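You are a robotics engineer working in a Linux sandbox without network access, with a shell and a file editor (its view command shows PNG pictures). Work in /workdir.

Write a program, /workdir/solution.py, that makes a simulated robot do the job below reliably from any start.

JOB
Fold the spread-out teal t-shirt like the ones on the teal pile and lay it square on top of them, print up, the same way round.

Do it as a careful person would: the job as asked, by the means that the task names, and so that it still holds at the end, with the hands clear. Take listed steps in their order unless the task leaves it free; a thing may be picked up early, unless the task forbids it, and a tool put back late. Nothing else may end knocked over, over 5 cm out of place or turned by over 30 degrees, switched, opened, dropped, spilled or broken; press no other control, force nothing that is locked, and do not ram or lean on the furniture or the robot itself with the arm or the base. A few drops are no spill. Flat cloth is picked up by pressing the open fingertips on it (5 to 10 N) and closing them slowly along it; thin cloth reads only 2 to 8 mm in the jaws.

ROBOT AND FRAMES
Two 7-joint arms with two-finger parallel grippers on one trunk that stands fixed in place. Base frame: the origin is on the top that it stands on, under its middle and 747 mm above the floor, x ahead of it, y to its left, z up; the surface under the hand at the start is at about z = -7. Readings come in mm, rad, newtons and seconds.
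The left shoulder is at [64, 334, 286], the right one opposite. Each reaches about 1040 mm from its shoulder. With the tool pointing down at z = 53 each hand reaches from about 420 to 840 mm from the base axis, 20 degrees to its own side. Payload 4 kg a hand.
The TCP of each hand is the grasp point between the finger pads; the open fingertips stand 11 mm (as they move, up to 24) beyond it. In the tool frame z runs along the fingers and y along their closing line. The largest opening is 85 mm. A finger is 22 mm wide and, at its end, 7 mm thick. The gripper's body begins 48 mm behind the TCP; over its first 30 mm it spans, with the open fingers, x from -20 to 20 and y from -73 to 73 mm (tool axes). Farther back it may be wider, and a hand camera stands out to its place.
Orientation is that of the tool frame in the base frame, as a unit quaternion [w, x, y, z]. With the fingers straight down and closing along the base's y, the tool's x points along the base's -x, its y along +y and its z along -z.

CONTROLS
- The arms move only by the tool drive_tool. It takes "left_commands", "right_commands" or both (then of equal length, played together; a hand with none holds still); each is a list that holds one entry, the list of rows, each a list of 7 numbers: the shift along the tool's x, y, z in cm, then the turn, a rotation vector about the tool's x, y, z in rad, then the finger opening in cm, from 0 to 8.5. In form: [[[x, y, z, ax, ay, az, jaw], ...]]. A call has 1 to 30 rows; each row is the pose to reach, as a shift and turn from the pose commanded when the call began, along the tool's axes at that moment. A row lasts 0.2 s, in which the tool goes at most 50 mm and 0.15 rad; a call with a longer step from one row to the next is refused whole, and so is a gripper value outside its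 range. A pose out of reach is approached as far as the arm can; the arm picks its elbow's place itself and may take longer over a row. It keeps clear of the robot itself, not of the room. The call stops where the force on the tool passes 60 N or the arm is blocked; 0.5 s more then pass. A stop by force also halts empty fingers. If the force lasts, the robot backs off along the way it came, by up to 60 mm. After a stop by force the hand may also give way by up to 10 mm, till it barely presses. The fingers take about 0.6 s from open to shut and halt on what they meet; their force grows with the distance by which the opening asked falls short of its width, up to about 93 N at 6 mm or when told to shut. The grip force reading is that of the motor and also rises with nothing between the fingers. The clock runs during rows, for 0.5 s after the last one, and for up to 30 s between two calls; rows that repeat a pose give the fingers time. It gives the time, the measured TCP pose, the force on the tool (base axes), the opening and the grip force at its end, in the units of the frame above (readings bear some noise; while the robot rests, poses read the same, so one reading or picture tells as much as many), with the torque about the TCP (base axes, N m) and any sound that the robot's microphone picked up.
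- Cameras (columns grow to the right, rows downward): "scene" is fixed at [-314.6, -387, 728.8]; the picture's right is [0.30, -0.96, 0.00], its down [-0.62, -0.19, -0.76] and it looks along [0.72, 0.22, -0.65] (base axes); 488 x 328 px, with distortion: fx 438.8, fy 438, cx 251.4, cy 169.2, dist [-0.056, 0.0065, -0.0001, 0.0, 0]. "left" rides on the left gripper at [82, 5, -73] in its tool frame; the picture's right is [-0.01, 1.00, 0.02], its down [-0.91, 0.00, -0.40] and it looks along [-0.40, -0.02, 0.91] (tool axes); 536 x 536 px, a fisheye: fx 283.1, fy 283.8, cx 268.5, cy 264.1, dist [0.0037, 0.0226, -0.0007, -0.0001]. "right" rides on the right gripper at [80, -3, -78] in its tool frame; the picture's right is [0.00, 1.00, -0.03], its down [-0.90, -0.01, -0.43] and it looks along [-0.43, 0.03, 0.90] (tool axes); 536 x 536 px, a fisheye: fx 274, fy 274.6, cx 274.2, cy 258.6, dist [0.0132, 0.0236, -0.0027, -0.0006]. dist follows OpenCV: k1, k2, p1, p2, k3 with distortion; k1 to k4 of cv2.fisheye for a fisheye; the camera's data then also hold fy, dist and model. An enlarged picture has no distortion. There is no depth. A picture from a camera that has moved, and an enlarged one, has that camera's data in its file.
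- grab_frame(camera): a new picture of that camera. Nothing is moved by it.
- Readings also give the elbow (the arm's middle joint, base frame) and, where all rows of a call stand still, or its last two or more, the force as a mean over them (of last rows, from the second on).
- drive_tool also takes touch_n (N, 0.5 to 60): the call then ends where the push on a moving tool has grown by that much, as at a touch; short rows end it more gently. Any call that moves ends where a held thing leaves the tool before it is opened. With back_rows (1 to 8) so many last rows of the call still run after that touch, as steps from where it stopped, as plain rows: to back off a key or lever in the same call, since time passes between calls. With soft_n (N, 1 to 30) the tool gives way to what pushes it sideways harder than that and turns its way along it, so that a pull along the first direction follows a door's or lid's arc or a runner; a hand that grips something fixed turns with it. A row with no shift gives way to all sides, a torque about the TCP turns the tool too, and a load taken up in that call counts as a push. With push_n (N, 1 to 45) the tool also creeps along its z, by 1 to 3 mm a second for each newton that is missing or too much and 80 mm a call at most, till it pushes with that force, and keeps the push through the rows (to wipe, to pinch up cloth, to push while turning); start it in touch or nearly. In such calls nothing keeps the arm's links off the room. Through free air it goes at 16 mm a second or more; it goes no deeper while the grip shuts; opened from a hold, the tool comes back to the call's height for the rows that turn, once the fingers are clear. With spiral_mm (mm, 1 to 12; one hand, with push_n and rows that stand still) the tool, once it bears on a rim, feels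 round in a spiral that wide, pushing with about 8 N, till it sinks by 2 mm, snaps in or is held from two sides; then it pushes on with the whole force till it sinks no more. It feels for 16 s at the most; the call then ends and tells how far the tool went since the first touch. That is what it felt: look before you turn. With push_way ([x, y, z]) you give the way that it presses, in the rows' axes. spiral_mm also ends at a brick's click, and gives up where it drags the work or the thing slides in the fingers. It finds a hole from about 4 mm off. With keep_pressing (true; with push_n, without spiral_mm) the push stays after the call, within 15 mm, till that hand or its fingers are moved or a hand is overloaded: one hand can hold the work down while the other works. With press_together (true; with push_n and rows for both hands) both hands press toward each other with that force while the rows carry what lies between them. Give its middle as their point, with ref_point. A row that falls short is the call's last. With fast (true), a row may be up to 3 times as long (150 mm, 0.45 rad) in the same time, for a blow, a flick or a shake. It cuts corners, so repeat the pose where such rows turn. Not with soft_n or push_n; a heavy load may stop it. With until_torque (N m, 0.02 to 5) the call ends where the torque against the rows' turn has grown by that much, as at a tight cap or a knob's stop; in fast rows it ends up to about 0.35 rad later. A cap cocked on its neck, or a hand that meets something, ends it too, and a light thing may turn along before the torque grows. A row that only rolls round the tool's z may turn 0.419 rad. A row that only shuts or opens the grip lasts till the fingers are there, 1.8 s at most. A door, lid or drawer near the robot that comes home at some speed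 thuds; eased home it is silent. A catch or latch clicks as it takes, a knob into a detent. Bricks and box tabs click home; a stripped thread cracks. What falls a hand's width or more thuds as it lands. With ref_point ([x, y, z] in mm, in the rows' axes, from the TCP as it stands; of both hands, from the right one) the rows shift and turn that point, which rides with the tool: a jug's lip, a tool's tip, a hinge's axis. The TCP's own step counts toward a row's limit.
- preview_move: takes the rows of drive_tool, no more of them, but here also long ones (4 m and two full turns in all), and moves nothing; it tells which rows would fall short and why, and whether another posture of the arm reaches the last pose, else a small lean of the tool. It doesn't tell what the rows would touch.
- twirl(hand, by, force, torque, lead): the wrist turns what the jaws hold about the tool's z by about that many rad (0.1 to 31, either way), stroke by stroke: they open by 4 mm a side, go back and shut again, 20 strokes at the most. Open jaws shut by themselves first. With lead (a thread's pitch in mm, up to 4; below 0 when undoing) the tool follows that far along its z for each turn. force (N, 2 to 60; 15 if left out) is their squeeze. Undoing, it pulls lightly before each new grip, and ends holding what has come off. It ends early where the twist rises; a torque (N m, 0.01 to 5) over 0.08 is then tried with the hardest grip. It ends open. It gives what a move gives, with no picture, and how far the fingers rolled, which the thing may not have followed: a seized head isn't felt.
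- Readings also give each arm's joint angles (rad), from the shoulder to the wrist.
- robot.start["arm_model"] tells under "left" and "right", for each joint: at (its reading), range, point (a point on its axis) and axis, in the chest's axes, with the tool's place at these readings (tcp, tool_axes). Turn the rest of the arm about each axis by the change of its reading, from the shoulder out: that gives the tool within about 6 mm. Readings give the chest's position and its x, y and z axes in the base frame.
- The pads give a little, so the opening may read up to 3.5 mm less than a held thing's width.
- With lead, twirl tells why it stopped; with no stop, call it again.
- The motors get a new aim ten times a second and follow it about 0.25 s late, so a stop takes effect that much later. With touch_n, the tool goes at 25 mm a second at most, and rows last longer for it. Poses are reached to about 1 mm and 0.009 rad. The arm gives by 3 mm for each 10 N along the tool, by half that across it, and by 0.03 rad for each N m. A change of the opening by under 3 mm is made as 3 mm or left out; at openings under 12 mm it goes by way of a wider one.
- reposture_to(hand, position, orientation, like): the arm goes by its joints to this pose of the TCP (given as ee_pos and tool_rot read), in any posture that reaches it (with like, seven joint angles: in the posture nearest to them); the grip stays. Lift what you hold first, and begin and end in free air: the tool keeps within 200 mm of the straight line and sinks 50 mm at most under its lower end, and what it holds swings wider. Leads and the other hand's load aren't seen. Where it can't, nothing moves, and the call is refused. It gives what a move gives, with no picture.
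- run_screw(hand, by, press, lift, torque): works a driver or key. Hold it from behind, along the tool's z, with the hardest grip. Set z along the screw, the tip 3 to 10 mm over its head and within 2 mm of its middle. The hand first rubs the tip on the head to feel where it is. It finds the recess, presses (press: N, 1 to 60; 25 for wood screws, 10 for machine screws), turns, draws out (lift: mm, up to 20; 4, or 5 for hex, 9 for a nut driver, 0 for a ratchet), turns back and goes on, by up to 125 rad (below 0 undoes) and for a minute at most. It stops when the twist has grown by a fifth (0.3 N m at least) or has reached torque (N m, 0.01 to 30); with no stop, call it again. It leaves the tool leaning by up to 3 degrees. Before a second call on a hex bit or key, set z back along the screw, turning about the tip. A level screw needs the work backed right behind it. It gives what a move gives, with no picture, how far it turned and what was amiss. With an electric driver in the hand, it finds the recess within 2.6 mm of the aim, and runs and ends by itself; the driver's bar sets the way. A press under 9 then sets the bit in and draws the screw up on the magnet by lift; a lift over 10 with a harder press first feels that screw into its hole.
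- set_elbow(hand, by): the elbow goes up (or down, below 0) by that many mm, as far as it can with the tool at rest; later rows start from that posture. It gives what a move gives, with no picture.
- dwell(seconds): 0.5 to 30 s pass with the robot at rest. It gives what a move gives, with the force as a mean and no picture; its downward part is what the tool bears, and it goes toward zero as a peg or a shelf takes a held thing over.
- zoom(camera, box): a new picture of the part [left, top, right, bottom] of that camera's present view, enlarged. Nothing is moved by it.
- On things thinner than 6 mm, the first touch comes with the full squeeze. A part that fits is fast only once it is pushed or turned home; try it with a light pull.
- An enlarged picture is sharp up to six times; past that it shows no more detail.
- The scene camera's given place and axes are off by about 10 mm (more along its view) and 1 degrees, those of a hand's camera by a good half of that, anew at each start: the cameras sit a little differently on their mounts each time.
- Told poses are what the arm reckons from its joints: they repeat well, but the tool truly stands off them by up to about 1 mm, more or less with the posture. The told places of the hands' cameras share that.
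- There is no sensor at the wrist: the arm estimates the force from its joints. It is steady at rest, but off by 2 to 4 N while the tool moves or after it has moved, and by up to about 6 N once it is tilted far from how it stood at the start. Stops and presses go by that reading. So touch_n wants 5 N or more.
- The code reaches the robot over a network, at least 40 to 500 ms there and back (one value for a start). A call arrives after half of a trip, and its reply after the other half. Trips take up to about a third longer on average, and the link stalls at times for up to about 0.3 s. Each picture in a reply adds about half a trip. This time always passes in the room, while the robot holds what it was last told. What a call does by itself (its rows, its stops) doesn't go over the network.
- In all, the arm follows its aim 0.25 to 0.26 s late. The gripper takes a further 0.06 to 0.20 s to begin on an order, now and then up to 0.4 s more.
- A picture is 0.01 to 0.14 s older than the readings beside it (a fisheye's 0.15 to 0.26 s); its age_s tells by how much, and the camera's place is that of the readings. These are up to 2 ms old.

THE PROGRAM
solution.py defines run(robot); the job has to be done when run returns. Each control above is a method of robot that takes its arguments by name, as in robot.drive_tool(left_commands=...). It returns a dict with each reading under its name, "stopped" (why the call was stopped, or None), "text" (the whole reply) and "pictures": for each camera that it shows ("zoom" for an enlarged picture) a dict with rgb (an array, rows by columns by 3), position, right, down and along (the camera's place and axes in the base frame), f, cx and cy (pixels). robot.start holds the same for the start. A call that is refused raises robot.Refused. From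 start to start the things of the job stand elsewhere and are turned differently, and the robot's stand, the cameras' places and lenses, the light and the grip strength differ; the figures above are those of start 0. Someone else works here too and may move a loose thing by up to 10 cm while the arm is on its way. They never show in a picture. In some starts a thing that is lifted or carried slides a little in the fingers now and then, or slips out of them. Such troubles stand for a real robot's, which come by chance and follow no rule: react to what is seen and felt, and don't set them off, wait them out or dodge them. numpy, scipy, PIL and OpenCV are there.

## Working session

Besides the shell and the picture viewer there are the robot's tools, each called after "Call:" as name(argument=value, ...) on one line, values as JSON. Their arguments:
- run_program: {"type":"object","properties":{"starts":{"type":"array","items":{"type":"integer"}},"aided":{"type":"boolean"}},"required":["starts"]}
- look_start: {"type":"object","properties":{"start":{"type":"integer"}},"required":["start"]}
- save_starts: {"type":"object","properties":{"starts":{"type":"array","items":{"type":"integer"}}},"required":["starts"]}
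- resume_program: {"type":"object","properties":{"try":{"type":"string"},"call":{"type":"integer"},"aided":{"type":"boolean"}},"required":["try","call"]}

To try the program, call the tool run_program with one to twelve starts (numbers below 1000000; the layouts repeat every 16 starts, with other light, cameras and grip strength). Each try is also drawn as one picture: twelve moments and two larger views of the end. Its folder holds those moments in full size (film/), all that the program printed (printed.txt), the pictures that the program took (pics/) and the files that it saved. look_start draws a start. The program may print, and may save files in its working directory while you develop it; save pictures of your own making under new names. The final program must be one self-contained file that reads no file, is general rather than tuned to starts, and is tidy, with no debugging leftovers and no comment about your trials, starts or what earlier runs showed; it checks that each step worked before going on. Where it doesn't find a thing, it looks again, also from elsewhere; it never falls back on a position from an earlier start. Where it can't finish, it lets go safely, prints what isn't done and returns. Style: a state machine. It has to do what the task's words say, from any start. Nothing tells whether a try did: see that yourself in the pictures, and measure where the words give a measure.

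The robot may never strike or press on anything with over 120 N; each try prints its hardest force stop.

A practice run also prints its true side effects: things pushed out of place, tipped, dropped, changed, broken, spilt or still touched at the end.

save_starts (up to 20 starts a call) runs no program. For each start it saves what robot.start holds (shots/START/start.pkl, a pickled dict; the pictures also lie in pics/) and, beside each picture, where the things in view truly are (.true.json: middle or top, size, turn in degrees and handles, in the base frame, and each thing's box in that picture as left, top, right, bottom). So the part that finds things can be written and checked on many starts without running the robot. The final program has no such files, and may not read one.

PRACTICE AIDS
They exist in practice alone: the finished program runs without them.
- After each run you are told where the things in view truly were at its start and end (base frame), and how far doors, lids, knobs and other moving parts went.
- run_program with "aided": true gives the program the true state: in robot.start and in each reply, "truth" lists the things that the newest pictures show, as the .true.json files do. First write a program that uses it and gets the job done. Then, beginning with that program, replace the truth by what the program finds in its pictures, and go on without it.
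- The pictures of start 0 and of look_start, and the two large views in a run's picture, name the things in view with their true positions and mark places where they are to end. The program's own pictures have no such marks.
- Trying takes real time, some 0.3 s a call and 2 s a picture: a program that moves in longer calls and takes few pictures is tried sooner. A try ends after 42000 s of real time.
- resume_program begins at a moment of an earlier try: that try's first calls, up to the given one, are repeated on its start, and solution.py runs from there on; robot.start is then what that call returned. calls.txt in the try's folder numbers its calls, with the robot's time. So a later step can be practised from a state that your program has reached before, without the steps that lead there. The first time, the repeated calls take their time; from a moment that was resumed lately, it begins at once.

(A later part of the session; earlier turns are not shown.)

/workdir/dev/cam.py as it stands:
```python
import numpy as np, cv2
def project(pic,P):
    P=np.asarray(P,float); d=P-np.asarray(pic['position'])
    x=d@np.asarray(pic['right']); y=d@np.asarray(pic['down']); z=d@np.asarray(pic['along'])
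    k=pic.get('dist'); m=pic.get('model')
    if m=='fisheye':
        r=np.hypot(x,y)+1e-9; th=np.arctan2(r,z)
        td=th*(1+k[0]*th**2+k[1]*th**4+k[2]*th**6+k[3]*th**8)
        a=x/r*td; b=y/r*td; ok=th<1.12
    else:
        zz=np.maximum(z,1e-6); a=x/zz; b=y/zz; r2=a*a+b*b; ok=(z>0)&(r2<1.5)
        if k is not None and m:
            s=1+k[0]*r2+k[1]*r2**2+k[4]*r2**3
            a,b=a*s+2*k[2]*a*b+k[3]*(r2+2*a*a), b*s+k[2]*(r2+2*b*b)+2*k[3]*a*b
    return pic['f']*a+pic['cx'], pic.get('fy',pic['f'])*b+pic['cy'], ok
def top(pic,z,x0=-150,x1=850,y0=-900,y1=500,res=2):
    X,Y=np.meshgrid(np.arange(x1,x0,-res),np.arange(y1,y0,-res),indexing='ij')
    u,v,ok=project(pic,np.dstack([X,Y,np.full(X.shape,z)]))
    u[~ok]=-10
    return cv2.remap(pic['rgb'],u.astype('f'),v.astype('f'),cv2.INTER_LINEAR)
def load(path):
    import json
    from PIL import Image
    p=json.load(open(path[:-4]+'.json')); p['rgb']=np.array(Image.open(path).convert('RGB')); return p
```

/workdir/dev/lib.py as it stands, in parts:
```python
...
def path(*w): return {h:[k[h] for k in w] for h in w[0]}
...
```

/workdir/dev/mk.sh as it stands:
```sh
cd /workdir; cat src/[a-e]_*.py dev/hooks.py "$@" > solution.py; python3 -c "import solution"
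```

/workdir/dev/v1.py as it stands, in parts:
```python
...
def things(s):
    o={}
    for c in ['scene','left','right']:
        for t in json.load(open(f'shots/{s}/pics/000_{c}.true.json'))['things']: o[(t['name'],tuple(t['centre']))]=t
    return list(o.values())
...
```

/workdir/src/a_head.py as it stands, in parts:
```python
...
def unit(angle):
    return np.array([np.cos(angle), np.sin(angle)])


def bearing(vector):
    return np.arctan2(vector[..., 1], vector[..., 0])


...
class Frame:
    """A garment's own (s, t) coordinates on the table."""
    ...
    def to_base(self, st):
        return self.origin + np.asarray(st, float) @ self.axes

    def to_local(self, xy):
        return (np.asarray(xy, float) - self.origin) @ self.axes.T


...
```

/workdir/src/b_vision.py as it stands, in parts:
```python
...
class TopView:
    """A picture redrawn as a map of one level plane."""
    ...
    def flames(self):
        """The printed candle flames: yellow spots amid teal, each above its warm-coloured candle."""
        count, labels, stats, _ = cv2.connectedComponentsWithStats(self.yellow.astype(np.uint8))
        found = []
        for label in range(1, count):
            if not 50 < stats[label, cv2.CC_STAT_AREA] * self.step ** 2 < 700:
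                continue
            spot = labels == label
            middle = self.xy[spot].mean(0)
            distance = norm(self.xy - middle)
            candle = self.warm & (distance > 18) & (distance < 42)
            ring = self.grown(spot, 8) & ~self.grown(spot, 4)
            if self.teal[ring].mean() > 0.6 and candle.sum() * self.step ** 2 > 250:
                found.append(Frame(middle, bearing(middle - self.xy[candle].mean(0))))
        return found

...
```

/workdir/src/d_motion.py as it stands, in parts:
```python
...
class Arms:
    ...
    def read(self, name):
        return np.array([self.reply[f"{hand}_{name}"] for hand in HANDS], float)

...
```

```bash
cd /workdir && cat > dev/v4.py <<'EOF'
import sys;sys.path.insert(0,'dev')
from v1 import things
import pickle,time,glob
exec(''.join(open(f).read() for f in sorted(glob.glob('src/[a-e]_*.py'))))
ims=[]
for s in range(0,32,2):
    d=pickle.load(open(f'shots/{s}/start.pkl','rb'))
    T=things(s); sh=[t for t in T if t['name']=='teal t-shirt'][0]; pl=sorted([t for t in T if t['name'].startswith('folded')],key=lambda t:-t['centre'][2])[0]
    c=np.array(sh['own_corners'])[:,:2]; O=(c[0]+c[1])/2; a=bearing(np.array(sh['neck'][:2])-O); F=Frame(O-9*unit(a),a)
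    v=TopView(d['pictures']['left'],np.zeros(6),F.to_base([220,0]),sh['centre'][2],75)
    im=v.rgb.astype('u1'); m=np.dstack([v.warm*255,v.yellow*255,v.teal*255]).astype('u1')
    ims.append(np.hstack([im,m]))
cv2.imwrite('pics/m.png',cv2.resize(np.vstack([np.hstack(ims[i:i+4]) for i in range(0,16,4)]),None,fx=1.8,fy=1.8)[...,::-1])
EOF
python3 dev/v4.py >/dev/null
```

```text
(no output)
```

View /workdir/pics/m.png

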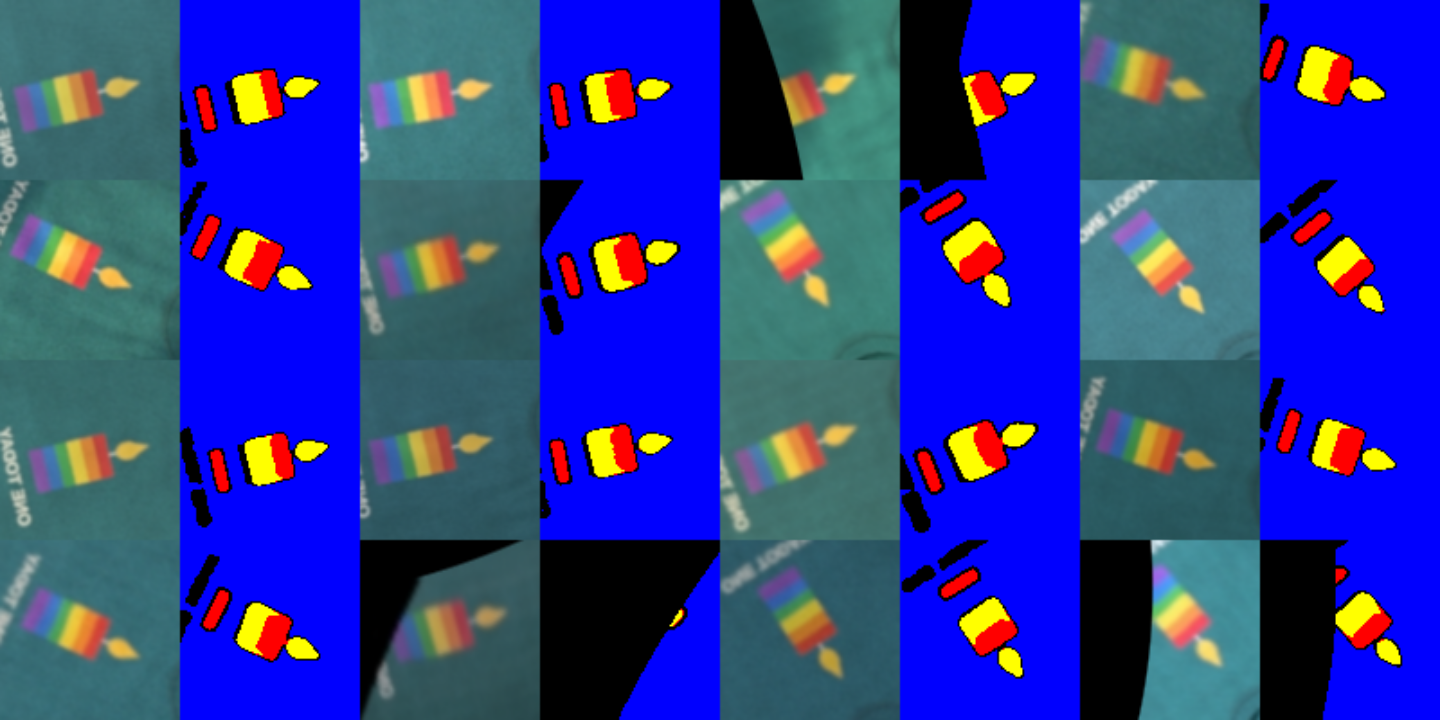

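```bash
cd /workdir && python3 - <<'EOF'
p='src/b_vision.py'; s=open(p).read()
s=s.replace("""            if self.teal[ring].mean() > 0.6 and candle.sum() * self.step ** 2 > 250:
                found.append(Frame(middle, bearing(middle - self.xy[candle].mean(0))))
""","""            if self.teal[ring].mean() < 0.6 or candle.sum() * self.step ** 2 < 250:
                continue
            flame = Frame(middle, bearing(middle - self.xy[candle].mean(0)))
            long, wide = flame.to_local(self.xy[spot]).std(0)
            if wide < min(long, 6.5):
                found.append(flame)
""")
open(p,'w').write(s)
EOF
python3 dev/v3.py 2>&1 | tail -32; python3 dev/p1.py 2>&1 | grep -A3 -E "^start" | grep -E "start|stack"
```

```text
0 [(array([244.1,   2.4]), 0)] [] 0.09
1 [(array([240.7,  10.3]), 0)] [(array([-31.1,  -1.7]), 0)] [-5.9 -9.1] -7.4 [169.6 162.6]0.05
2 [(array([238.2,   1.9]), 1)] [] 0.04
3 [(array([251.4,  -0.3]), 1)] [] 0.03
4 [(array([242.6,   2.5]), 0)] [] 0.03
5 [] [(array([-22. ,   3.3]), 2)] [-0.7 -1.7] 0.5 [175.1 156.2]0.08
6 [(array([231.7,  -4.8]), 1)] [] 0.04
7 [(array([249.8,  -9. ]), 0)] [(array([-28. ,   5.5]), 1)] 0.04
8 [(array([239.2,  -1.8]), 1)] [(array([-16.4,   3.3]), 2)] [10.5 -2.3] -4.0 [160.9 152.3]0.12
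9 [(array([254.3,   3.3]), 0)] [(array([-35.5,   3.3]), 1)] 0.04
10 [(array([248.1,  -8.2]), 1)] [] 0.06
11 [(array([246.7,  -4.2]), 1)] [] 0.03
12 [(array([235.3,   4.3]), 1)] [(array([-34.7,   8.3]), 0)] [-16.2   0.5] -1.5 [173.7 161.1]0.04
13 [(array([250.9,  -9. ]), 0)] [] 0.03
14 [(array([248.3,   1.7]), 0)] [(array([-22.8,   8. ]), 1)] [0.1 0.4] -7.2 [173.3 164.8]0.04
15 [(array([235.8,  -1.7]), 0)] [(array([-16.1,   4.7]), 2)] [11.9 -0.7] -4.7 [163.8 154.7]0.03
16 [(array([251.5,   6.8]), 1)] [(array([-35. ,   0.9]), 2)] [-6.3 -5.7] -5.4 [173.9 165.6]0.07
17 [(array([243.8,   9.4]), 0)] [(array([-30.8,   1.4]), 1)] [-11.   -4.1] -0.5 [164.8 149.6]0.06
18 [(array([239.3,  -2.7]), 0)] [] 0.03
19 [(array([242.6,  -0.9]), 1)] [(array([-9.1, 11.6]), 2)] [18.1  8.2] -2.5 [157.1 147.6]0.04
20 [(array([245.9,  -3.7]), 0)] [] 0.04
21 [(array([247.7,  -2.6]), 0)] [(array([-33.5,   7.7]), 1)] [-15.9  -1.7] -2.4 [176.8 164. ]0.03
22 [(array([243. ,   0.7]), 1)] [(array([-30.3,   8.1]), 1)] [-1.9  1.4] -3.5 [169.5 160.8]0.05
23 [(array([245.4,  -3.7]), 1)] [(array([-35.7,   2.6]), 1)] 0.09
24 [(array([249.2,   3.2]), 0)] [(array([-20.5,   7.8]), 1)] [6.3 3.3] -4.0 [165.4 155.3]0.05
25 [(array([250.4,   5.3]), 1)] [(array([-33.5,  11. ]), 2)] [-7.1  6.8] -3.6 [165.2 154.9]0.04
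26 [] [] 0.03
27 [(array([240.4,  -4.7]), 0)] [] 0.04
28 [(array([250.4,   0.2]), 0)] [(array([-34.5,  12. ]), 1)] [-14.6   3.6] -1.4 [182.5 167.3]0.04
29 [(array([239.2,   5.5]), 0)] [] 0.05
30 [(array([253.6, -13. ]), 0)] [(array([-22.2,   3.2]), 1)] [ 2.4 -1.2] -4.7 [163.8 153.2]0.04
31 [(array([255. ,  -5.4]), 0)] [(array([-22.5,   1.5]), 2)] 0.04
start 0 -13
  stack 4 pinch [ 0.   0.5  0.  -0. ] over [-0.13  0.45 -0.02 -0.07] end [ 0.19  0.3  -0.08 -0.17] {} 0.6
start 1 54
  stack 3 pinch [-0.    0.26 -0.   -0.26] over [-0.05  0.44  0.01 -0.14] end [ 0.03  0.41  0.   -0.11] {} 0.5
start 2 -11
  stack 5 pinch [0.   0.59 0.   0.1 ] over [-0.13  0.47 -0.02 -0.05] end [ 0.23  0.33 -0.09 -0.12] {} 0.5
start 3 12
  stack 3 pinch [-0.    0.24  0.   -0.28] over [-0.03  0.26  0.   -0.26] end [ 0.08  0.26 -0.02 -0.26] {} 0.5
start 4 -23
  stack 6 pinch [0.   0.65 0.   0.14] over [-0.15  0.44 -0.03 -0.08] end [ 0.39  0.3  -0.08 -0.08] {} 0.4
start 5 55
  stack 3 pinch [-0.    0.26 -0.   -0.26] over [-0.03  0.3  -0.   -0.22] end [ 0.02  0.32 -0.01 -0.2 ] {} 0.5
start 6 18
  stack 5 pinch [-0.    0.22  0.   -0.36] over [-0.13  0.43 -0.01 -0.09] end [ 0.18  0.27 -0.07 -0.2 ] {'Rnear': (0, 2)} 0.5
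start 7 -8
  stack 5 pinch [0.   0.53 0.   0.04] over [-0.13  0.47 -0.02 -0.06] end [ 0.23  0.33 -0.1  -0.12] {} 0.5
start 8 25
  stack 3 pinch [-0.    0.23 -0.   -0.29] over [-0.1   0.42  0.   -0.15] end [ 0.12  0.29 -0.05 -0.2 ] {} 0.5
start 9 47
  stack 3 pinch [-0.    0.25 -0.   -0.27] over [-0.02  0.31 -0.   -0.21] end [ 0.14  0.28 -0.06 -0.2 ] {} 0.5
start 10 -16
  stack 13 pinch [ 0.    0.06  0.   -0.47] over [ 0.04  0.27  0.04 -0.25] end [ 0.38  0.49 -0.16  0.29] {'Lnear': (0, 2), 'Rroll': (0, 7)} 0.5
start 11 9
  stack 3 pinch [-0.    0.24  0.   -0.28] over [ 0.01  0.22  0.   -0.3 ] end [ 0.07  0.26 -0.02 -0.25] {} 0.4
start 12 57
  stack 4 pinch [-0.    0.27 -0.   -0.25] over [-0.05  0.47  0.01 -0.13] end [ 0.05  0.45  0.01 -0.07] {} 0.5
start 13 11
  stack 3 pinch [-0.    0.24  0.   -0.29] over [-0.11  0.34  0.   -0.17] end [ 0.12  0.24 -0.06 -0.26] {} 0.4
start 14 50
  stack 3 pinch [-0.    0.26 -0.   -0.26] over [-0.04  0.37  0.01 -0.19] end [ 0.02  0.35  0.   -0.17] {} 0.5
start 15 -10
  stack 4 pinch [0.  0.5 0.  0. ] over [-0.07  0.37 -0.01 -0.15] end [ 0.14  0.22 -0.12 -0.26] {} 0.5
```

```bash
cd /workdir && sh dev/mk.sh && nproc
```

```text
2
```

Call:
run_program(starts=[11,0,5], aided=true)

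```text
start 11: the program ran to its end; ended at 140 s after 70 calls; force stops 0; side effects: none; picture: runs/012_start11/film.png
truly, at the start (base frame, mm): teal t-shirt middle [279.0, -6.0, 2.0], its own corners (two of the hem, then the upper outer ends) [[79.0, 100.0, 2.0], [120.0, -166.0, 4.0], [398.0, -199.0, 3.0], [334.0, 214.0, 3.0]], the middle of its top edge [439.0, 19.0, 2.0], 100% lying open; folded teal t-shirt middle [266.0, -409.0, 30.0], turned -75.0 degrees; folded teal t-shirt middle [266.0, -418.0, 10.0], turned -77.0 degrees; spray bottle middle [567.0, -590.0, 135.0], turned 94.0 degrees
truly, at the end (base frame, mm): teal t-shirt middle [263.0, -395.0, 54.0], its own corners (two of the hem, then the upper outer ends) [[318.0, -322.0, 44.0], [329.0, -416.0, 45.0], [309.0, -353.0, 50.0], [327.0, -398.0, 44.0]], the middle of its top edge [342.0, -383.0, 42.0], 27% lying open; folded teal t-shirt middle [266.0, -409.0, 30.0], turned -75.0 degrees; folded teal t-shirt middle [266.0, -418.0, 10.0], turned -77.0 degrees; spray bottle middle [567.0, -590.0, 135.0], turned 94.0 degrees
all 53
PLAN 3.0 [[254.24, 65.44, 0.85, -1.42, -0.04, 0.26], [268.52, -29.49, 0.85, -1.42, 0.04, -0.29]]
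#54 follow<travel t108.0 r387 [244,127,163] Fz1.7 w36.5 g0.2 q[0.8,0.1,0.1,2.4,-0.3,0.6,0.6] | [281,-41,159] Fz1.0 w36.7 g0.1 q[0.8,0.3,0.0,2.1,-0.3,0.6,-0.7]
#55 follow<travel t110.7 r389 [250,91,95] Fz1.9 w36.5 g0.1 q[0.6,0.3,-0.1,2.5,-0.6,0.2,1.3] | [273,-59,93] Fz1.3 w36.7 g0.1 q[0.8,0.4,0.1,2.3,-0.8,0.4,-1.3]
PREVIEW every row is in reach
#57 follow<take_hold t111.8 r392 [252,76,35] Fz1.9 w36.5 g0.0 q[0.5,0.6,-0.4,2.5,-0.7,-0.1,1.3] | [270,-41,34] Fz1.3 w36.7 g0.0 q[0.6,0.6,-0.2,2.3,-1.2,0.2,-1.0]
#58 press<take_hold t113.8 r406 [253,72,28] Fz2.2 w36.5 g0.2 q[0.5,0.6,-0.4,2.5,-0.7,-0.1,1.3] | [269,-38,26] Fz5.4 w36.7 g0.4 q[0.5,0.6,-0.3,2.3,-1.2,0.1,-0.9]
#59 press<take_hold t115.8 r423 [253,72,28] Fz7.8 w36.7 g0.8 q[0.5,0.6,-0.4,2.5,-0.7,-0.2,1.3] | [269,-38,26] Fz5.8 w36.7 g0.3 q[0.5,0.6,-0.3,2.3,-1.2,0.1,-0.9]
   TRUTH [[101.0, 32.0, 2.0], [102.0, -9.0, 1.0], [361.0, 81.0, 5.0], [368.0, -31.0, 3.0]] [428.0, 49.0, 2.0] 22.0
MOVED False
#61 follow<pinch t121.8 r500 [253,72,29] Fz9.8 w5.7 g7.8 q[0.4,0.6,-0.4,2.5,-0.7,-0.2,1.3] | [268,-38,27] Fz11.8 w7.6 g6.5 q[0.5,0.6,-0.3,2.3,-1.2,0.1,-0.9]
#62 follow<stack t124.6 r531 [253,72,226] Fz0.5 w3.5 g57.7 q[1.0,-0.0,0.2,2.2,-0.2,0.8,0.8] | [270,-37,225] Fz-0.9 w4.1 g57.4 q[1.0,0.1,0.4,2.1,-0.4,0.8,-1.9]
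#63 follow<stack t128.4 r561 [360,-335,239] Fz0.9 w3.5 g57.5 q[1.2,0.9,0.2,0.6,-0.2,1.4,0.3] | [378,-442,240] Fz0.0 w4.1 g57.6 q[0.1,0.3,0.9,1.8,-0.5,1.3,-0.4]
   TRUTH [[350.0, -326.0, 57.0], [365.0, -408.0, 62.0], [372.0, -349.0, 91.0], [368.0, -397.0, 81.0]] [397.0, -377.0, 60.0] 232.0
PILEFLAME [(array([ 2.462, -0.118]), np.float64(0.09610834259094547))]
#65 follow<stack t131.9 r604 [190,-365,75] Fz3.6 w3.5 g57.4 q[1.5,1.0,0.2,1.1,-0.2,0.8,0.2] | [207,-472,74] Fz3.9 w4.1 g57.6 q[-0.4,0.5,0.8,2.4,-0.7,0.8,0.4]
#66 follow<let_go t134.2 r624 [188,-354,153] Fz0.1 w24.3 g0.1 q[1.5,0.9,0.2,1.1,-0.2,1.0,0.1] | [207,-484,152] Fz-0.4 w25.1 g0.0 q[-0.3,0.3,1.0,2.3,-0.4,1.0,0.1]
== verify after call 66
#67 follow<travel t138.9 r627 [226,240,362] Fz0.0 w24.3 g0.0 q[1.2,-0.4,0.4,1.9,0.2,1.5,0.6] | [257,-367,268] Fz0.0 w25.1 g0.2 q[0.3,-0.2,0.4,2.2,0.1,1.2,-1.4]
   TRUTH [[318.0, -322.0, 44.0], [329.0, -416.0, 45.0], [309.0, -353.0, 50.0], [327.0, -398.0, 44.0]] [342.0, -383.0, 42.0] 76.0
   TRUTH [[318.0, -322.0, 44.0], [329.0, -416.0, 45.0], [309.0, -353.0, 50.0], [327.0, -398.0, 44.0]] [342.0, -383.0, 42.0] 76.0

start 0: the program ran to its end; ended at 154 s after 74 calls; force stops 0; side effects: none; picture: runs/012_start0/film.png
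truly, at the start (base frame, mm): teal t-shirt middle [250.0, -95.0, -4.0], its own corners (two of the hem, then the upper outer ends) [[103.0, 78.0, -5.0], [42.0, -184.0, -2.0], [288.0, -318.0, -4.0], [383.0, 89.0, -4.0]], the middle of its top edge [407.0, -131.0, -5.0], 100% lying open; folded teal t-shirt middle [221.0, -523.0, 23.0], turned -83.0 degrees; folded teal t-shirt middle [219.0, -533.0, 3.0], turned -85.0 degrees
truly, at the end (base frame, mm): teal t-shirt middle [217.0, -518.0, 49.0], its own corners (two of the hem, then the upper outer ends) [[284.0, -448.0, 35.0], [280.0, -534.0, 38.0], [272.0, -511.0, 41.0], [261.0, -530.0, 38.0]], the middle of its top edge [305.0, -516.0, 35.0], 28% lying open; folded teal t-shirt middle [221.0, -523.0, 23.0], turned -83.0 degrees; folded teal t-shirt middle [219.0, -533.0, 3.0], turned -85.0 degrees
.0, -5.0], [100.0, -26.0, -5.0], [357.0, -48.0, -2.0], [332.0, -127.0, -6.0]] [409.0, -100.0, -5.0] 22.0
MOVED True
#61 follow<pinch t125.9 r393 [258,0,21] Fz5.1 w4.0 g92.9 q[0.2,0.8,-0.7,2.3,-1.0,-0.2,2.2] | [234,-107,20] Fz8.6 w2.9 g89.9 q[0.8,0.6,-0.1,2.5,0.0,-0.0,-2.6]
#62 follow<stack t129.4 r432 [257,-3,220] Fz-1.1 w3.6 g92.8 q[1.0,0.2,0.2,2.0,-0.4,0.8,1.2] | [233,-111,222] Fz0.4 w2.9 g89.6 q[0.1,-0.1,-0.5,2.3,-0.3,0.8,-2.2]
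#63 follow<stack t133.6 r466 [318,-457,233] Fz-1.0 w3.6 g93.1 q[1.3,1.1,0.4,0.4,-0.3,1.2,0.3] | [328,-567,238] Fz-0.2 w2.9 g89.4 q[-0.5,0.2,0.4,1.8,-0.2,1.1,-0.6]
   TRUTH [[320.0, -456.0, 53.0], [308.0, -532.0, 71.0], [325.0, -511.0, 88.0], [309.0, -533.0, 93.0]] [343.0, -522.0, 64.0] 234.0
PILEFLAME [(array([-2.2  ,  0.165]), np.float64(0.10013790028741454))]
#65 follow<stack t137.4 r509 [155,-470,72] Fz3.4 w3.6 g92.4 q[1.4,1.3,0.2,0.3,-0.4,1.2,0.2] | [155,-579,74] Fz1.4 w2.9 g89.4 q[-1.0,0.5,0.4,2.2,-0.4,0.7,0.2]
#66 follow<let_go t140.5 r535 [160,-458,149] Fz-0.2 w24.8 g0.1 q[1.4,1.2,0.2,0.3,-0.4,1.4,0.2] | [154,-588,153] Fz1.5 w24.8 g0.2 q[-1.0,0.3,0.5,2.1,-0.3,1.0,0.1]
== verify after call 66
#67 follow<travel t142.0 r537 [166,-383,173] Fz-1.6 w24.8 g0.1 q[1.4,0.9,0.2,0.9,-0.4,1.2,0.3] | [163,-572,170] Fz0.7 w24.8 g0.0 q[-0.9,0.2,0.5,2.2,-0.2,1.0,-0.0]
   !! left hand out of reach, approached as far as the arm can: row 3 (row 3: the arm would meet the other arm; short by 32.0 mm and 0.017 rad)
#68 follow<travel t142.9 r538 [166,-382,172] Fz-1.5 w24.8 g0.1 q[1.4,0.9,0.2,0.9,-0.4,1.2,0.3] | [166,-568,175] Fz0.3 w24.8 g0.4 q[-0.9,0.2,0.5,2.2,-0.2,1.0,-0.1]
   !! left hand out of reach, approached as far as the arm can: row 1 (row 1: the arm would meet the other arm; short by 31.0 mm and 0.017 rad)
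#69 travel<look t147.2 r540 [227,239,403] Fz-1.1 w24.8 g0.0 q[1.4,-0.4,0.5,1.8,0.2,1.7,0.6] | [166,-568,175] Fz0.3 w24.8 g0.1 q[-0.9,0.2,0.5,2.2,-0.2,1.0,-0.1]
#70 travel<look t150.8 r542 [227,238,403] Fz-1.2 w24.8 g0.0 q[1.4,-0.4,0.5,1.8,0.2,1.7,0.6] | [216,-482,310] Fz0.0 w24.8 g0.0 q[-1.6,-0.3,-0.6,2.0,-0.2,1.3,-0.5]
#71 follow<travel t151.7 r543 [226,239,363] Fz1.3 w24.8 g0.0 q[1.4,-0.4,0.5,1.9,0.2,1.6,0.6] | [217,-481,269] Fz1.2 w24.8 g0.1 q[-1.6,-0.2,-0.7,2.1,-0.1,1.2,-0.5]
   TRUTH [[284.0, -448.0, 35.0], [280.0, -534.0, 38.0], [272.0, -511.0, 41.0], [261.0, -530.0, 38.0]] [305.0, -516.0, 35.0] 75.0
   TRUTH [[284.0, -448.0, 35.0], [280.0, -534.0, 38.0], [272.0, -511.0, 41.0], [261.0, -530.0, 38.0]] [305.0, -516.0, 35.0] 75.0

start 5: the program ran to its end; ended at 142 s after 78 calls; force stops 0; side effects: none; picture: runs/012_start5/film.png
truly, at the start (base frame, mm): teal t-shirt middle [245.0, -82.0, 2.0], its own corners (two of the hem, then the upper outer ends) [[30.0, -153.0, 1.0], [251.0, -308.0, 4.0], [466.0, -130.0, 3.0], [124.0, 110.0, 3.0]], the middle of its top edge [337.0, 50.0, 1.0], 100% lying open; folded teal t-shirt middle [417.0, -434.0, 30.0], turned -49.0 degrees; folded teal t-shirt middle [420.0, -443.0, 9.0], turned -51.0 degrees; spray bottle middle [696.0, -287.0, 134.0], turned 105.0 degrees; kitchen roll middle [758.0, -464.0, 114.0], turned 115.0 degrees
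truly, at the end (base frame, mm): teal t-shirt middle [414.0, -438.0, 55.0], its own corners (two of the hem, then the upper outer ends) [[451.0, -392.0, 47.0], [500.0, -427.0, 45.0], [432.0, -379.0, 50.0], [476.0, -420.0, 56.0]], the middle of its top edge [483.0, -395.0, 41.0], 26% lying open; folded teal t-shirt middle [417.0, -434.0, 30.0], turned -49.0 degrees; folded teal t-shirt middle [420.0, -443.0, 9.0], turned -51.0 degrees; kitchen roll middle [758.0, -464.0, 114.0], turned 115.0 degrees; spray bottle middle [696.0, -287.0, 134.0], turned 105.0 degrees
 left hand would fall short: row 6 (row 6: the arm would meet the other arm; short by 34.0 mm and 0.052 rad; another posture of the arm reaches the last pose)
PLAN 3.9 [[222.39, -83.23, 0.37, 2.53, -0.24, 0.17], [300.95, -138.4, 0.37, 2.53, 0.21, -0.15]]
#63 follow<travel t115.9 r279 [199,-66,93] Fz1.4 w35.9 g0.0 q[1.3,0.5,-0.1,2.1,0.6,0.4,1.8] | [321,-152,95] Fz-0.3 w36.3 g0.1 q[0.2,0.5,-0.3,2.1,-0.1,0.7,2.2]
PREVIEW every row is in reach
#65 follow<take_hold t116.9 r282 [214,-77,33] Fz4.1 w35.9 g0.0 q[1.4,0.6,0.1,2.1,0.8,0.2,1.7] | [309,-144,35] Fz1.2 w36.3 g0.0 q[0.2,0.6,-0.3,2.2,-0.1,0.5,2.2]
#66 press<take_hold t118.9 r297 [215,-78,27] Fz4.8 w35.9 g0.5 q[1.4,0.7,0.1,2.1,0.8,0.2,1.7] | [307,-142,26] Fz8.6 w36.8 g0.9 q[0.2,0.7,-0.3,2.2,-0.1,0.4,2.2]
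#67 press<take_hold t120.9 r315 [216,-79,27] Fz8.1 w35.9 g0.8 q[1.4,0.7,0.1,2.1,0.8,0.2,1.7] | [307,-142,26] Fz8.5 w36.8 g0.6 q[0.2,0.7,-0.3,2.2,-0.1,0.4,2.2]
   TRUTH [[166.0, -244.0, 5.0], [170.0, -248.0, 1.0], [267.0, 10.0, 0.0], [353.0, -53.0, 4.0]] [360.0, 24.0, 1.0] 22.0
MOVED False
#69 follow<pinch t123.2 r356 [216,-80,28] Fz9.0 w4.8 g56.7 q[1.4,0.7,0.1,2.1,0.8,0.2,1.7] | [307,-141,27] Fz11.1 w4.0 g53.3 q[0.2,0.7,-0.3,2.2,-0.1,0.4,2.2]
#70 follow<stack t125.8 r428 [217,-79,232] Fz0.3 w4.4 g56.6 q[1.1,0.3,-0.4,1.9,0.4,0.8,2.1] | [305,-143,234] Fz-1.9 w4.0 g52.3 q[0.1,0.2,-0.4,2.0,-0.2,1.1,2.2]
#71 follow<stack t129.1 r520 [462,-329,245] Fz-0.2 w4.4 g56.8 q[1.1,1.1,-0.2,0.3,0.6,1.5,2.9] | [533,-411,248] Fz-1.4 w4.0 g51.8 q[-0.3,0.6,-0.1,1.3,-0.0,1.4,2.4]
   TRUTH [[484.0, -370.0, 71.0], [511.0, -415.0, 63.0], [477.0, -339.0, 104.0], [519.0, -383.0, 98.0]] [524.0, -356.0, 69.0] 239.0
PILEFLAME [(array([ 1.166, -1.7  ]), np.float64(0.08973523652248794))]
#73 follow<stack t132.9 r637 [328,-434,80] Fz2.1 w4.4 g56.7 q[1.2,1.3,-0.3,0.3,0.5,1.2,2.7] | [395,-518,81] Fz0.3 w4.0 g52.6 q[-0.6,0.6,-0.1,1.8,-0.0,0.9,2.8]
#74 follow<let_go t135.2 r657 [320,-424,156] Fz1.5 w25.2 g0.1 q[1.3,1.2,-0.3,0.3,0.5,1.4,2.7] | [401,-525,160] Fz-0.6 w24.8 g0.0 q[-0.6,0.5,-0.0,1.7,-0.0,1.1,2.8]
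== verify after call 74
#75 follow<travel t140.2 r659 [226,240,361] Fz0.3 w25.2 g0.0 q[0.5,-0.3,0.0,1.9,0.0,1.5,2.3] | [432,-472,280] Fz-0.9 w24.8 g0.0 q[-0.4,0.2,-0.0,1.7,0.0,1.2,2.4]
   TRUTH [[451.0, -392.0, 47.0], [500.0, -427.0, 45.0], [432.0, -379.0, 50.0], [476.0, -420.0, 56.0]] [483.0, -395.0, 41.0] 75.0
   TRUTH [[451.0, -392.0, 47.0], [500.0, -427.0, 45.0], [432.0, -379.0, 50.0], [476.0, -420.0, 56.0]] [483.0, -395.0, 41.0] 75.0
```

View /workdir/runs/012_start11/film.png

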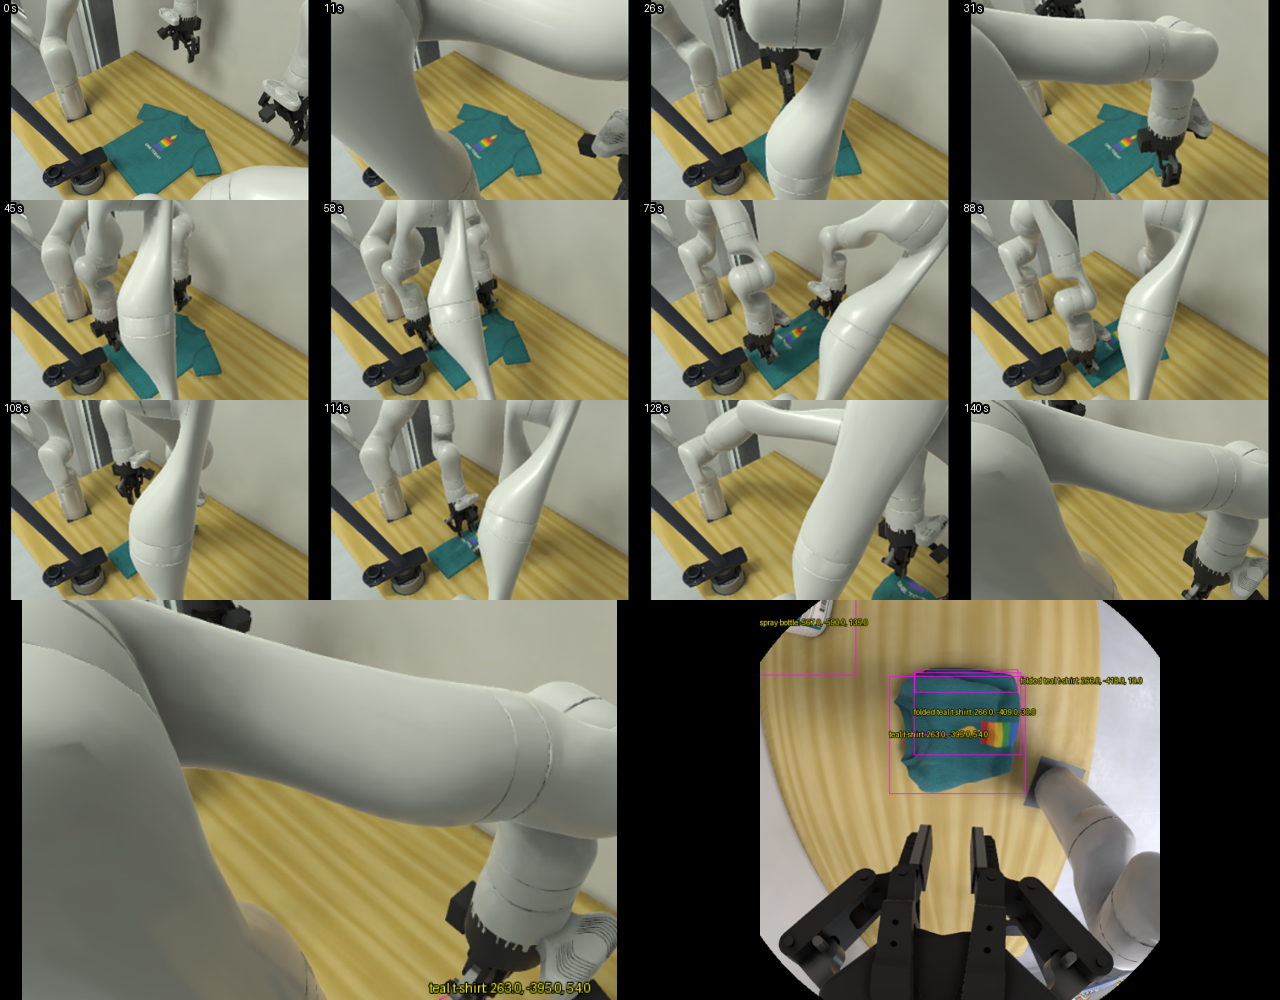

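```bash
cd /workdir && ls runs/012_start11 runs/012_start11/film && for s in 11 0 5; do echo == $s; grep -v "^#" runs/012_start$s/printed.txt | cut -c1-230 | uniq; done
```

```text
runs/012_start11:
calls.txt
end.png
film
film.png
pics
printed.txt
solution.py
state_22.pkl
state_25.pkl
state_36.pkl
state_39.pkl
state_50.pkl
state_53.pkl
state_66.pkl
tv04_look.png
tv05_look.png
tv06_look.png
tv07_look.png
tv08_look.png
tv09_look.png
tv10_look.png
tv11_run.png
tv12_look.png
tv13_take_hold.png
tv14_look.png
tv15_g.png
tv16_take_hold.png
tv17_look.png
tv18_g.png
tv19_take_hold.png
tv20_stack.png
tv21_look.png

runs/012_start11/film:
00_0s.png
01_11s.png
02_26s.png
03_31s.png
04_45s.png
05_58s.png
06_75s.png
07_88s.png
08_108s.png
09_114s.png
10_128s.png
11_140s.png
== 11
   TRUTH [[79.0, 100.0, 2.0], [120.0, -166.0, 4.0], [398.0, -199.0, 3.0], [334.0, 214.0, 3.0]] [439.0, 19.0, 2.0] 9.0
CAL [ 0.079  1.168 -1.016  0.009 -0.006 -0.003] -4.470539182964234 [0.976 0.976] 1.312582604230118
   TRUTH [[79.0, 100.0, 2.0], [120.0, -166.0, 4.0], [398.0, -199.0, 3.0], [334.0, 214.0, 3.0]] [439.0, 19.0, 2.0] 9.0
PILE [ 263.61  -406.601] 10.11932762192382 [172.496 162.784] [-26.607   3.083] 30.315687324007715
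== inspect after call 22
   TRUTH [[79.0, 100.0, 2.0], [120.0, -166.0, 4.0], [398.0, -199.0, 3.0], [334.0, 214.0, 3.0]] [439.0, 19.0, 2.0] 9.0
SHIRT [ 99.306 -35.166] 8.845140054232193 -1.769816621889269 351.3987117584784 [236.622   0.783]
    1 [133. 134. 133. 133. 134. 133. 134. 133. 134. 179. 191. 203. 214. 204. 171. 133.]
    -1 [133. 133. 133. 133. 134. 134. 134. 134. 134. 178. 190. 204. 215. 206. 172. 133.]
== fold_side after call 25
PLAN 0.0 [[389.26, 74.72, -6.47, 3.3, 0.0, 0.0], [113.03, 27.69, -6.47, 0.15, 0.0, 0.0]]
PREVIEW every row is in reach
TABLE 0.8502069798079717
   TRUTH [[79.0, 100.0, 2.0], [120.0, -166.0, 2.0], [398.0, -199.0, 2.0], [334.0, 214.0, 2.0]] [438.0, 19.0, 2.0] 8.0
MOVED False
== inspect after call 36
   TRUTH [[94.0, 54.0, 2.0], [114.0, -113.0, 3.0], [393.0, -141.0, 2.0], [368.0, -7.0, 1.0]] [426.0, 76.0, 2.0] 17.0
SHIRT [88.458 15.584] 10.425963691449615 2.620831784487776 349.81442828857433 [237.909  -2.441]
    1 [60. 60. 60. 60. 60. 60. 60. 59. 58. 58. 58. 58. 58. 59. 60. 60.]
    -1 [130. 131. 131. 132. 132. 133. 133. 134. 133. 177. 188. 203. 214. 205. 174. 136.]
== fold_side after call 39
PLAN 0.0 [[127.2, -42.36, 0.85, 0.18, 0.0, 0.0], [397.96, 1.36, 0.85, 3.32, 0.0, 0.0]]
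PREVIEW every row is in reach
   TRUTH [[94.0, 54.0, 2.0], [114.0, -112.0, 4.0], [393.0, -141.0, 2.0], [368.0, -7.0, 1.0]] [426.0, 76.0, 2.0] 17.0
MOVED False
== inspect after call 50
   TRUTH [[99.0, 32.0, 2.0], [101.0, -9.0, 1.0], [361.0, 80.0, 5.0], [371.0, -33.0, 3.0]] [429.0, 50.0, 2.0] 22.0
SHIRT [ 86.159 -10.182] 9.778114974965055 9.322370270272433 353.5942623550096 [247.06    0.261]
    1 [62. 63. 63. 63. 64. 64. 63. 63. 62. 62. 62. 61. 60. 60. 61. 63.]
    -1 [62. 62. 62. 62. 62. 63. 64. 65. 66. 66. 67. 67. 74. 73. 69. 68.]
== stack after call 53
PLAN 3.0 [[254.24, 65.44, 0.85, -1.42, -0.04, 0.26], [268.52, -29.49, 0.85, -1.42, 0.04, -0.29]]
PREVIEW every row is in reach
   TRUTH [[101.0, 32.0, 2.0], [102.0, -9.0, 1.0], [361.0, 81.0, 5.0], [368.0, -31.0, 3.0]] [428.0, 49.0, 2.0] 22.0
MOVED False
   TRUTH [[350.0, -326.0, 57.0], [365.0, -408.0, 62.0], [372.0, -349.0, 91.0], [368.0, -397.0, 81.0]] [397.0, -377.0, 60.0] 232.0
PILEFLAME [(array([ 2.462, -0.118]), np.float64(0.09610834259094547))]
== verify after call 66
   TRUTH [[318.0, -322.0, 44.0], [329.0, -416.0, 45.0], [309.0, -353.0, 50.0], [327.0, -398.0, 44.0]] [342.0, -383.0, 42.0] 76.0
== 0
   TRUTH [[103.0, 78.0, -5.0], [42.0, -184.0, -2.0], [288.0, -318.0, -4.0], [383.0, 89.0, -4.0]] [407.0, -131.0, -5.0] 2.0
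CAL [-2.085  6.215  0.148  0.004  0.017 -0.014] -3.5667481962831418 [0.98  0.979] 2.135868356452107
   TRUTH [[103.0, 78.0, -5.0], [42.0, -184.0, -2.0], [288.0, -318.0, -4.0], [383.0, 89.0, -4.0]] [407.0, -131.0, -5.0] 2.0
PILE [ 219.079 -521.961] 3.3556688755826625 [173.378 162.687] [-26.443   2.868] 29.21704450762293
== inspect after call 23
   TRUTH [[103.0, 78.0, -5.0], [42.0, -184.0, -2.0], [288.0, -318.0, -4.0], [383.0, 89.0, -4.0]] [407.0, -131.0, -5.0] 2.0
SHIRT [ 71.894 -53.708] -12.847945853828968 -0.8097987919797883 351.31890219575416 [237.971   0.013]
    1 [134. 134. 134. 134. 134. 134. 134. 133. 134. 179. 190. 204. 214. 206. 171. 135.]
    -1 [134. 134. 134. 134. 134. 134. 134. 133. 134. 178. 190. 203. 213. 203. 171. 133.]
== fold_side after call 26
PLAN 0.1 [[381.85, -58.76, -5.57, 2.92, -0.0, 0.0], [108.82, -0.59, -5.57, -0.22, 0.01, -0.0]]
PREVIEW every row is in reach
TABLE -6.182838888394592
   TRUTH [[104.0, 78.0, -5.0], [42.0, -184.0, -2.0], [288.0, -318.0, -4.0], [383.0, 89.0, -4.0]] [407.0, -131.0, -5.0] 2.0
MOVED False
== inspect after call 37
   TRUTH [[88.0, 8.0, -5.0], [55.0, -133.0, -3.0], [302.0, -265.0, -4.0], [333.0, -125.0, -6.0]] [417.0, -77.0, -5.0] 12.0
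SHIRT [80.619 -3.313] -11.811521723687429 2.874810616534923 351.8911109322895 [239.259  -2.147]
    1 [65. 66. 67. 67. 67. 66. 65. 64. 63. 64. 63. 63. 63. 63. 61. 62.]
    -1 [131. 132. 132. 132. 133. 134. 133. 134. 134. 177. 190. 203. 214. 206. 175. 134.]
== fold_side after call 40
PLAN 0.0 [[94.8, -71.66, -6.18, -0.21, 0.0, 0.0], [363.75, -134.04, -6.18, 2.94, 0.0, 0.0]]
PREVIEW every row is in reach
   TRUTH [[88.0, 8.0, -5.0], [55.0, -133.0, -3.0], [302.0, -265.0, -4.0], [333.0, -125.0, -6.0]] [417.0, -77.0, -5.0] 12.0
MOVED False
== inspect after call 50
   TRUTH [[89.0, 2.0, -5.0], [99.0, -26.0, -5.0], [358.0, -48.0, -2.0], [332.0, -127.0, -6.0]] [409.0, -100.0, -5.0] 23.0
SHIRT [ 68.271 -30.08 ] -11.347573185818801 12.820625999721095 353.352798972665 [250.401   0.188]
    1 [81. 80. 79. 79. 79. 79. 78. 77. 77. 77. 76. 76. 76. 76. 76. 77.]
    -1 [56. 57. 58. 59. 59. 60. 61. 61. 63. 63. 63. 64. 65. 64. 64. 65.]
== stack after call 53
PLAN 4.0 [[256.11, -9.88, -6.18, -1.79, 0.09, 0.41], [234.71, -105.28, -6.18, -1.79, -0.02, -0.1]]
PREVIEW every row is in reach
   TRUTH [[90.0, 4.0, -5.0], [100.0, -26.0, -5.0], [357.0, -48.0, -2.0], [332.0, -127.0, -6.0]] [409.0, -100.0, -5.0] 22.0
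MOVED True
   TRUTH [[320.0, -456.0, 53.0], [308.0, -532.0, 71.0], [325.0, -511.0, 88.0], [309.0, -533.0, 93.0]] [343.0, -522.0, 64.0] 234.0
PILEFLAME [(array([-2.2  ,  0.165]), np.float64(0.10013790028741454))]
== verify after call 66
   !! left hand out of reach, approached as far as the arm can: row 3 (row 3: the arm would meet the other arm; short by 32.0 mm and 0.017 rad)
   !! left hand out of reach, approached as far as the arm can: row 1 (row 1: the arm would meet the other arm; short by 31.0 mm and 0.017 rad)
   TRUTH [[284.0, -448.0, 35.0], [280.0, -534.0, 38.0], [272.0, -511.0, 41.0], [261.0, -530.0, 38.0]] [305.0, -516.0, 35.0] 75.0
== 5
   TRUTH [[30.0, -153.0, 1.0], [251.0, -308.0, 4.0], [466.0, -130.0, 3.0], [124.0, 110.0, 3.0]] [337.0, 50.0, 1.0] 9.0
CAL [ 2.237 -3.274  1.261 -0.01   0.01   0.003] 7.458534996090885 [0.977 0.977] 1.5538986579806524
   TRUTH [[30.0, -153.0, 1.0], [251.0, -308.0, 4.0], [466.0, -130.0, 3.0], [124.0, 110.0, 3.0]] [337.0, 50.0, 1.0] 9.0
PILE [ 415.94  -435.549] 37.66820914816624 [173.374 163.543] [-26.322   3.678] 36.586791827314585
== inspect after call 26
   TRUTH [[30.0, -153.0, 1.0], [251.0, -308.0, 4.0], [466.0, -130.0, 3.0], [124.0, 110.0, 3.0]] [337.0, 50.0, 1.0] 9.0
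SHIRT [ 140.883 -230.056] 54.92044808457597 -1.0248104458346474 351.49020210226433 [236.744  -0.082]
    1 [133. 133. 133. 134. 134. 134. 134. 134. 133. 179. 191. 203. 215. 204. 171. 136.]
    -1 [133. 133. 133. 133. 134. 133. 134. 133. 133. 179. 190. 204. 213. 203. 173. 134.]
== fold_side after call 30
PLAN 2.3 [[367.68, -18.47, 5.46, 4.1, 0.0, 0.0], [203.76, -244.92, 5.46, 0.96, 0.16, 0.23]]
PREVIEW every row is in reach
TABLE 0.3681933768286543
   TRUTH [[30.0, -153.0, 1.0], [250.0, -308.0, 4.0], [466.0, -130.0, 3.0], [124.0, 110.0, 3.0]] [338.0, 49.0, 1.0] 8.0
MOVED False
== inspect after call 42
   TRUTH [[76.0, -186.0, 1.0], [189.0, -261.0, 1.0], [290.0, -4.0, 0.0], [172.0, 78.0, 3.0]] [382.0, 15.0, 1.0] 18.0
SHIRT [ 183.172 -264.068] 54.09073108737799 2.016156270118234 350.9475926295483 [238.255   1.788]
    1 [130. 131. 131. 132. 133. 133. 134. 134. 133. 177. 190. 202. 214. 205. 173. 137.]
    -1 [63. 62. 63. 61. 61. 61. 62. 62. 63. 63. 64. 64. 65. 66. 65. 65.]
== fold_side after call 45
PLAN 2.8 [[304.16, 22.36, 0.37, 4.09, 0.0, 0.0], [147.18, -204.65, 0.37, 0.94, 0.18, 0.25]]
PREVIEW every row is in reach
   TRUTH [[76.0, -186.0, 1.0], [189.0, -261.0, 1.0], [290.0, -4.0, 0.0], [172.0, 78.0, 3.0]] [382.0, 15.0, 1.0] 18.0
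MOVED False
== inspect after call 54
   TRUTH [[166.0, -245.0, 5.0], [170.0, -249.0, 1.0], [269.0, 12.0, 0.0], [354.0, -51.0, 4.0]] [361.0, 26.0, 1.0] 22.0
SHIRT [ 161.079 -255.2  ] 54.611940664094625 6.38772773168472 353.532366310235 [242.798   0.021]
    1 [63. 63. 64. 64. 64. 64. 64. 65. 66. 66. 66. 65. 68. 70. 70. 69.]
    -1 [62. 62. 62. 61. 61. 61. 61. 62. 62. 62. 63. 63. 64. 64. 65. 66.]
== stack after call 57
PLAN 2.9 [[222.39, -83.23, 0.37, -0.61, -0.23, 0.16], [300.95, -138.4, 0.37, -0.61, 0.22, -0.15]]
PREVIEW left hand would fall short: row 7, 10 (row 7: the arm would meet the other arm; short by 74.0 mm and 0.07 rad; another posture of the arm reaches the last pose)
PLAN 3.2 [[222.39, -83.23, 0.37, 2.53, -0.08, 0.06], [300.95, -138.4, 0.37, -0.61, 0.08, -0.06]]
PREVIEW left hand would fall short: row 6 (row 6: the arm would meet the other arm; short by 34.0 mm and 0.052 rad; another posture of the arm reaches the last pose)
PLAN 3.9 [[222.39, -83.23, 0.37, 2.53, -0.24, 0.17], [300.95, -138.4, 0.37, 2.53, 0.21, -0.15]]
PREVIEW every row is in reach
   TRUTH [[166.0, -244.0, 5.0], [170.0, -248.0, 1.0], [267.0, 10.0, 0.0], [353.0, -53.0, 4.0]] [360.0, 24.0, 1.0] 22.0
MOVED False
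   TRUTH [[484.0, -370.0, 71.0], [511.0, -415.0, 63.0], [477.0, -339.0, 104.0], [519.0, -383.0, 98.0]] [524.0, -356.0, 69.0] 239.0
PILEFLAME [(array([ 1.166, -1.7  ]), np.float64(0.08973523652248794))]
== verify after call 74
   TRUTH [[451.0, -392.0, 47.0], [500.0, -427.0, 45.0], [432.0, -379.0, 50.0], [476.0, -420.0, 56.0]] [483.0, -395.0, 41.0] 75.0
```

```bash
cd /workdir && cat > dev/sheet.py <<'EOF'
import sys,glob,cv2,numpy as np
rows=[]
for d in sys.argv[1:]:
    fs=sorted(glob.glob(d+'/tv*_g.png'))[-2:]+[d+'/end.png']
    ims=[]
    for f in fs:
        im=cv2.imread(f)
        if im is None: im=np.zeros((520,520,3),'u1')
        if 'tv' in f: im=im[60:-60,60:-60]
        im=cv2.resize(im,(480,480),interpolation=cv2.INTER_CUBIC); im=np.clip(im*(125/np.median(im[200:280,200:280,1]+1e-3)),0,255).astype('u1')
        cv2.putText(im,f[5:],(4,14),0,.45,(255,255,255)); ims.append(im)
    while len(ims)<3: ims.append(np.zeros((480,480,3),'u1'))
    rows.append(np.hstack(ims))
cv2.imwrite('pics/m.png',np.vstack(rows))
EOF
python3 dev/sheet.py runs/012_start11 runs/012_start0 runs/012_start5
```

```text
(no output)
```

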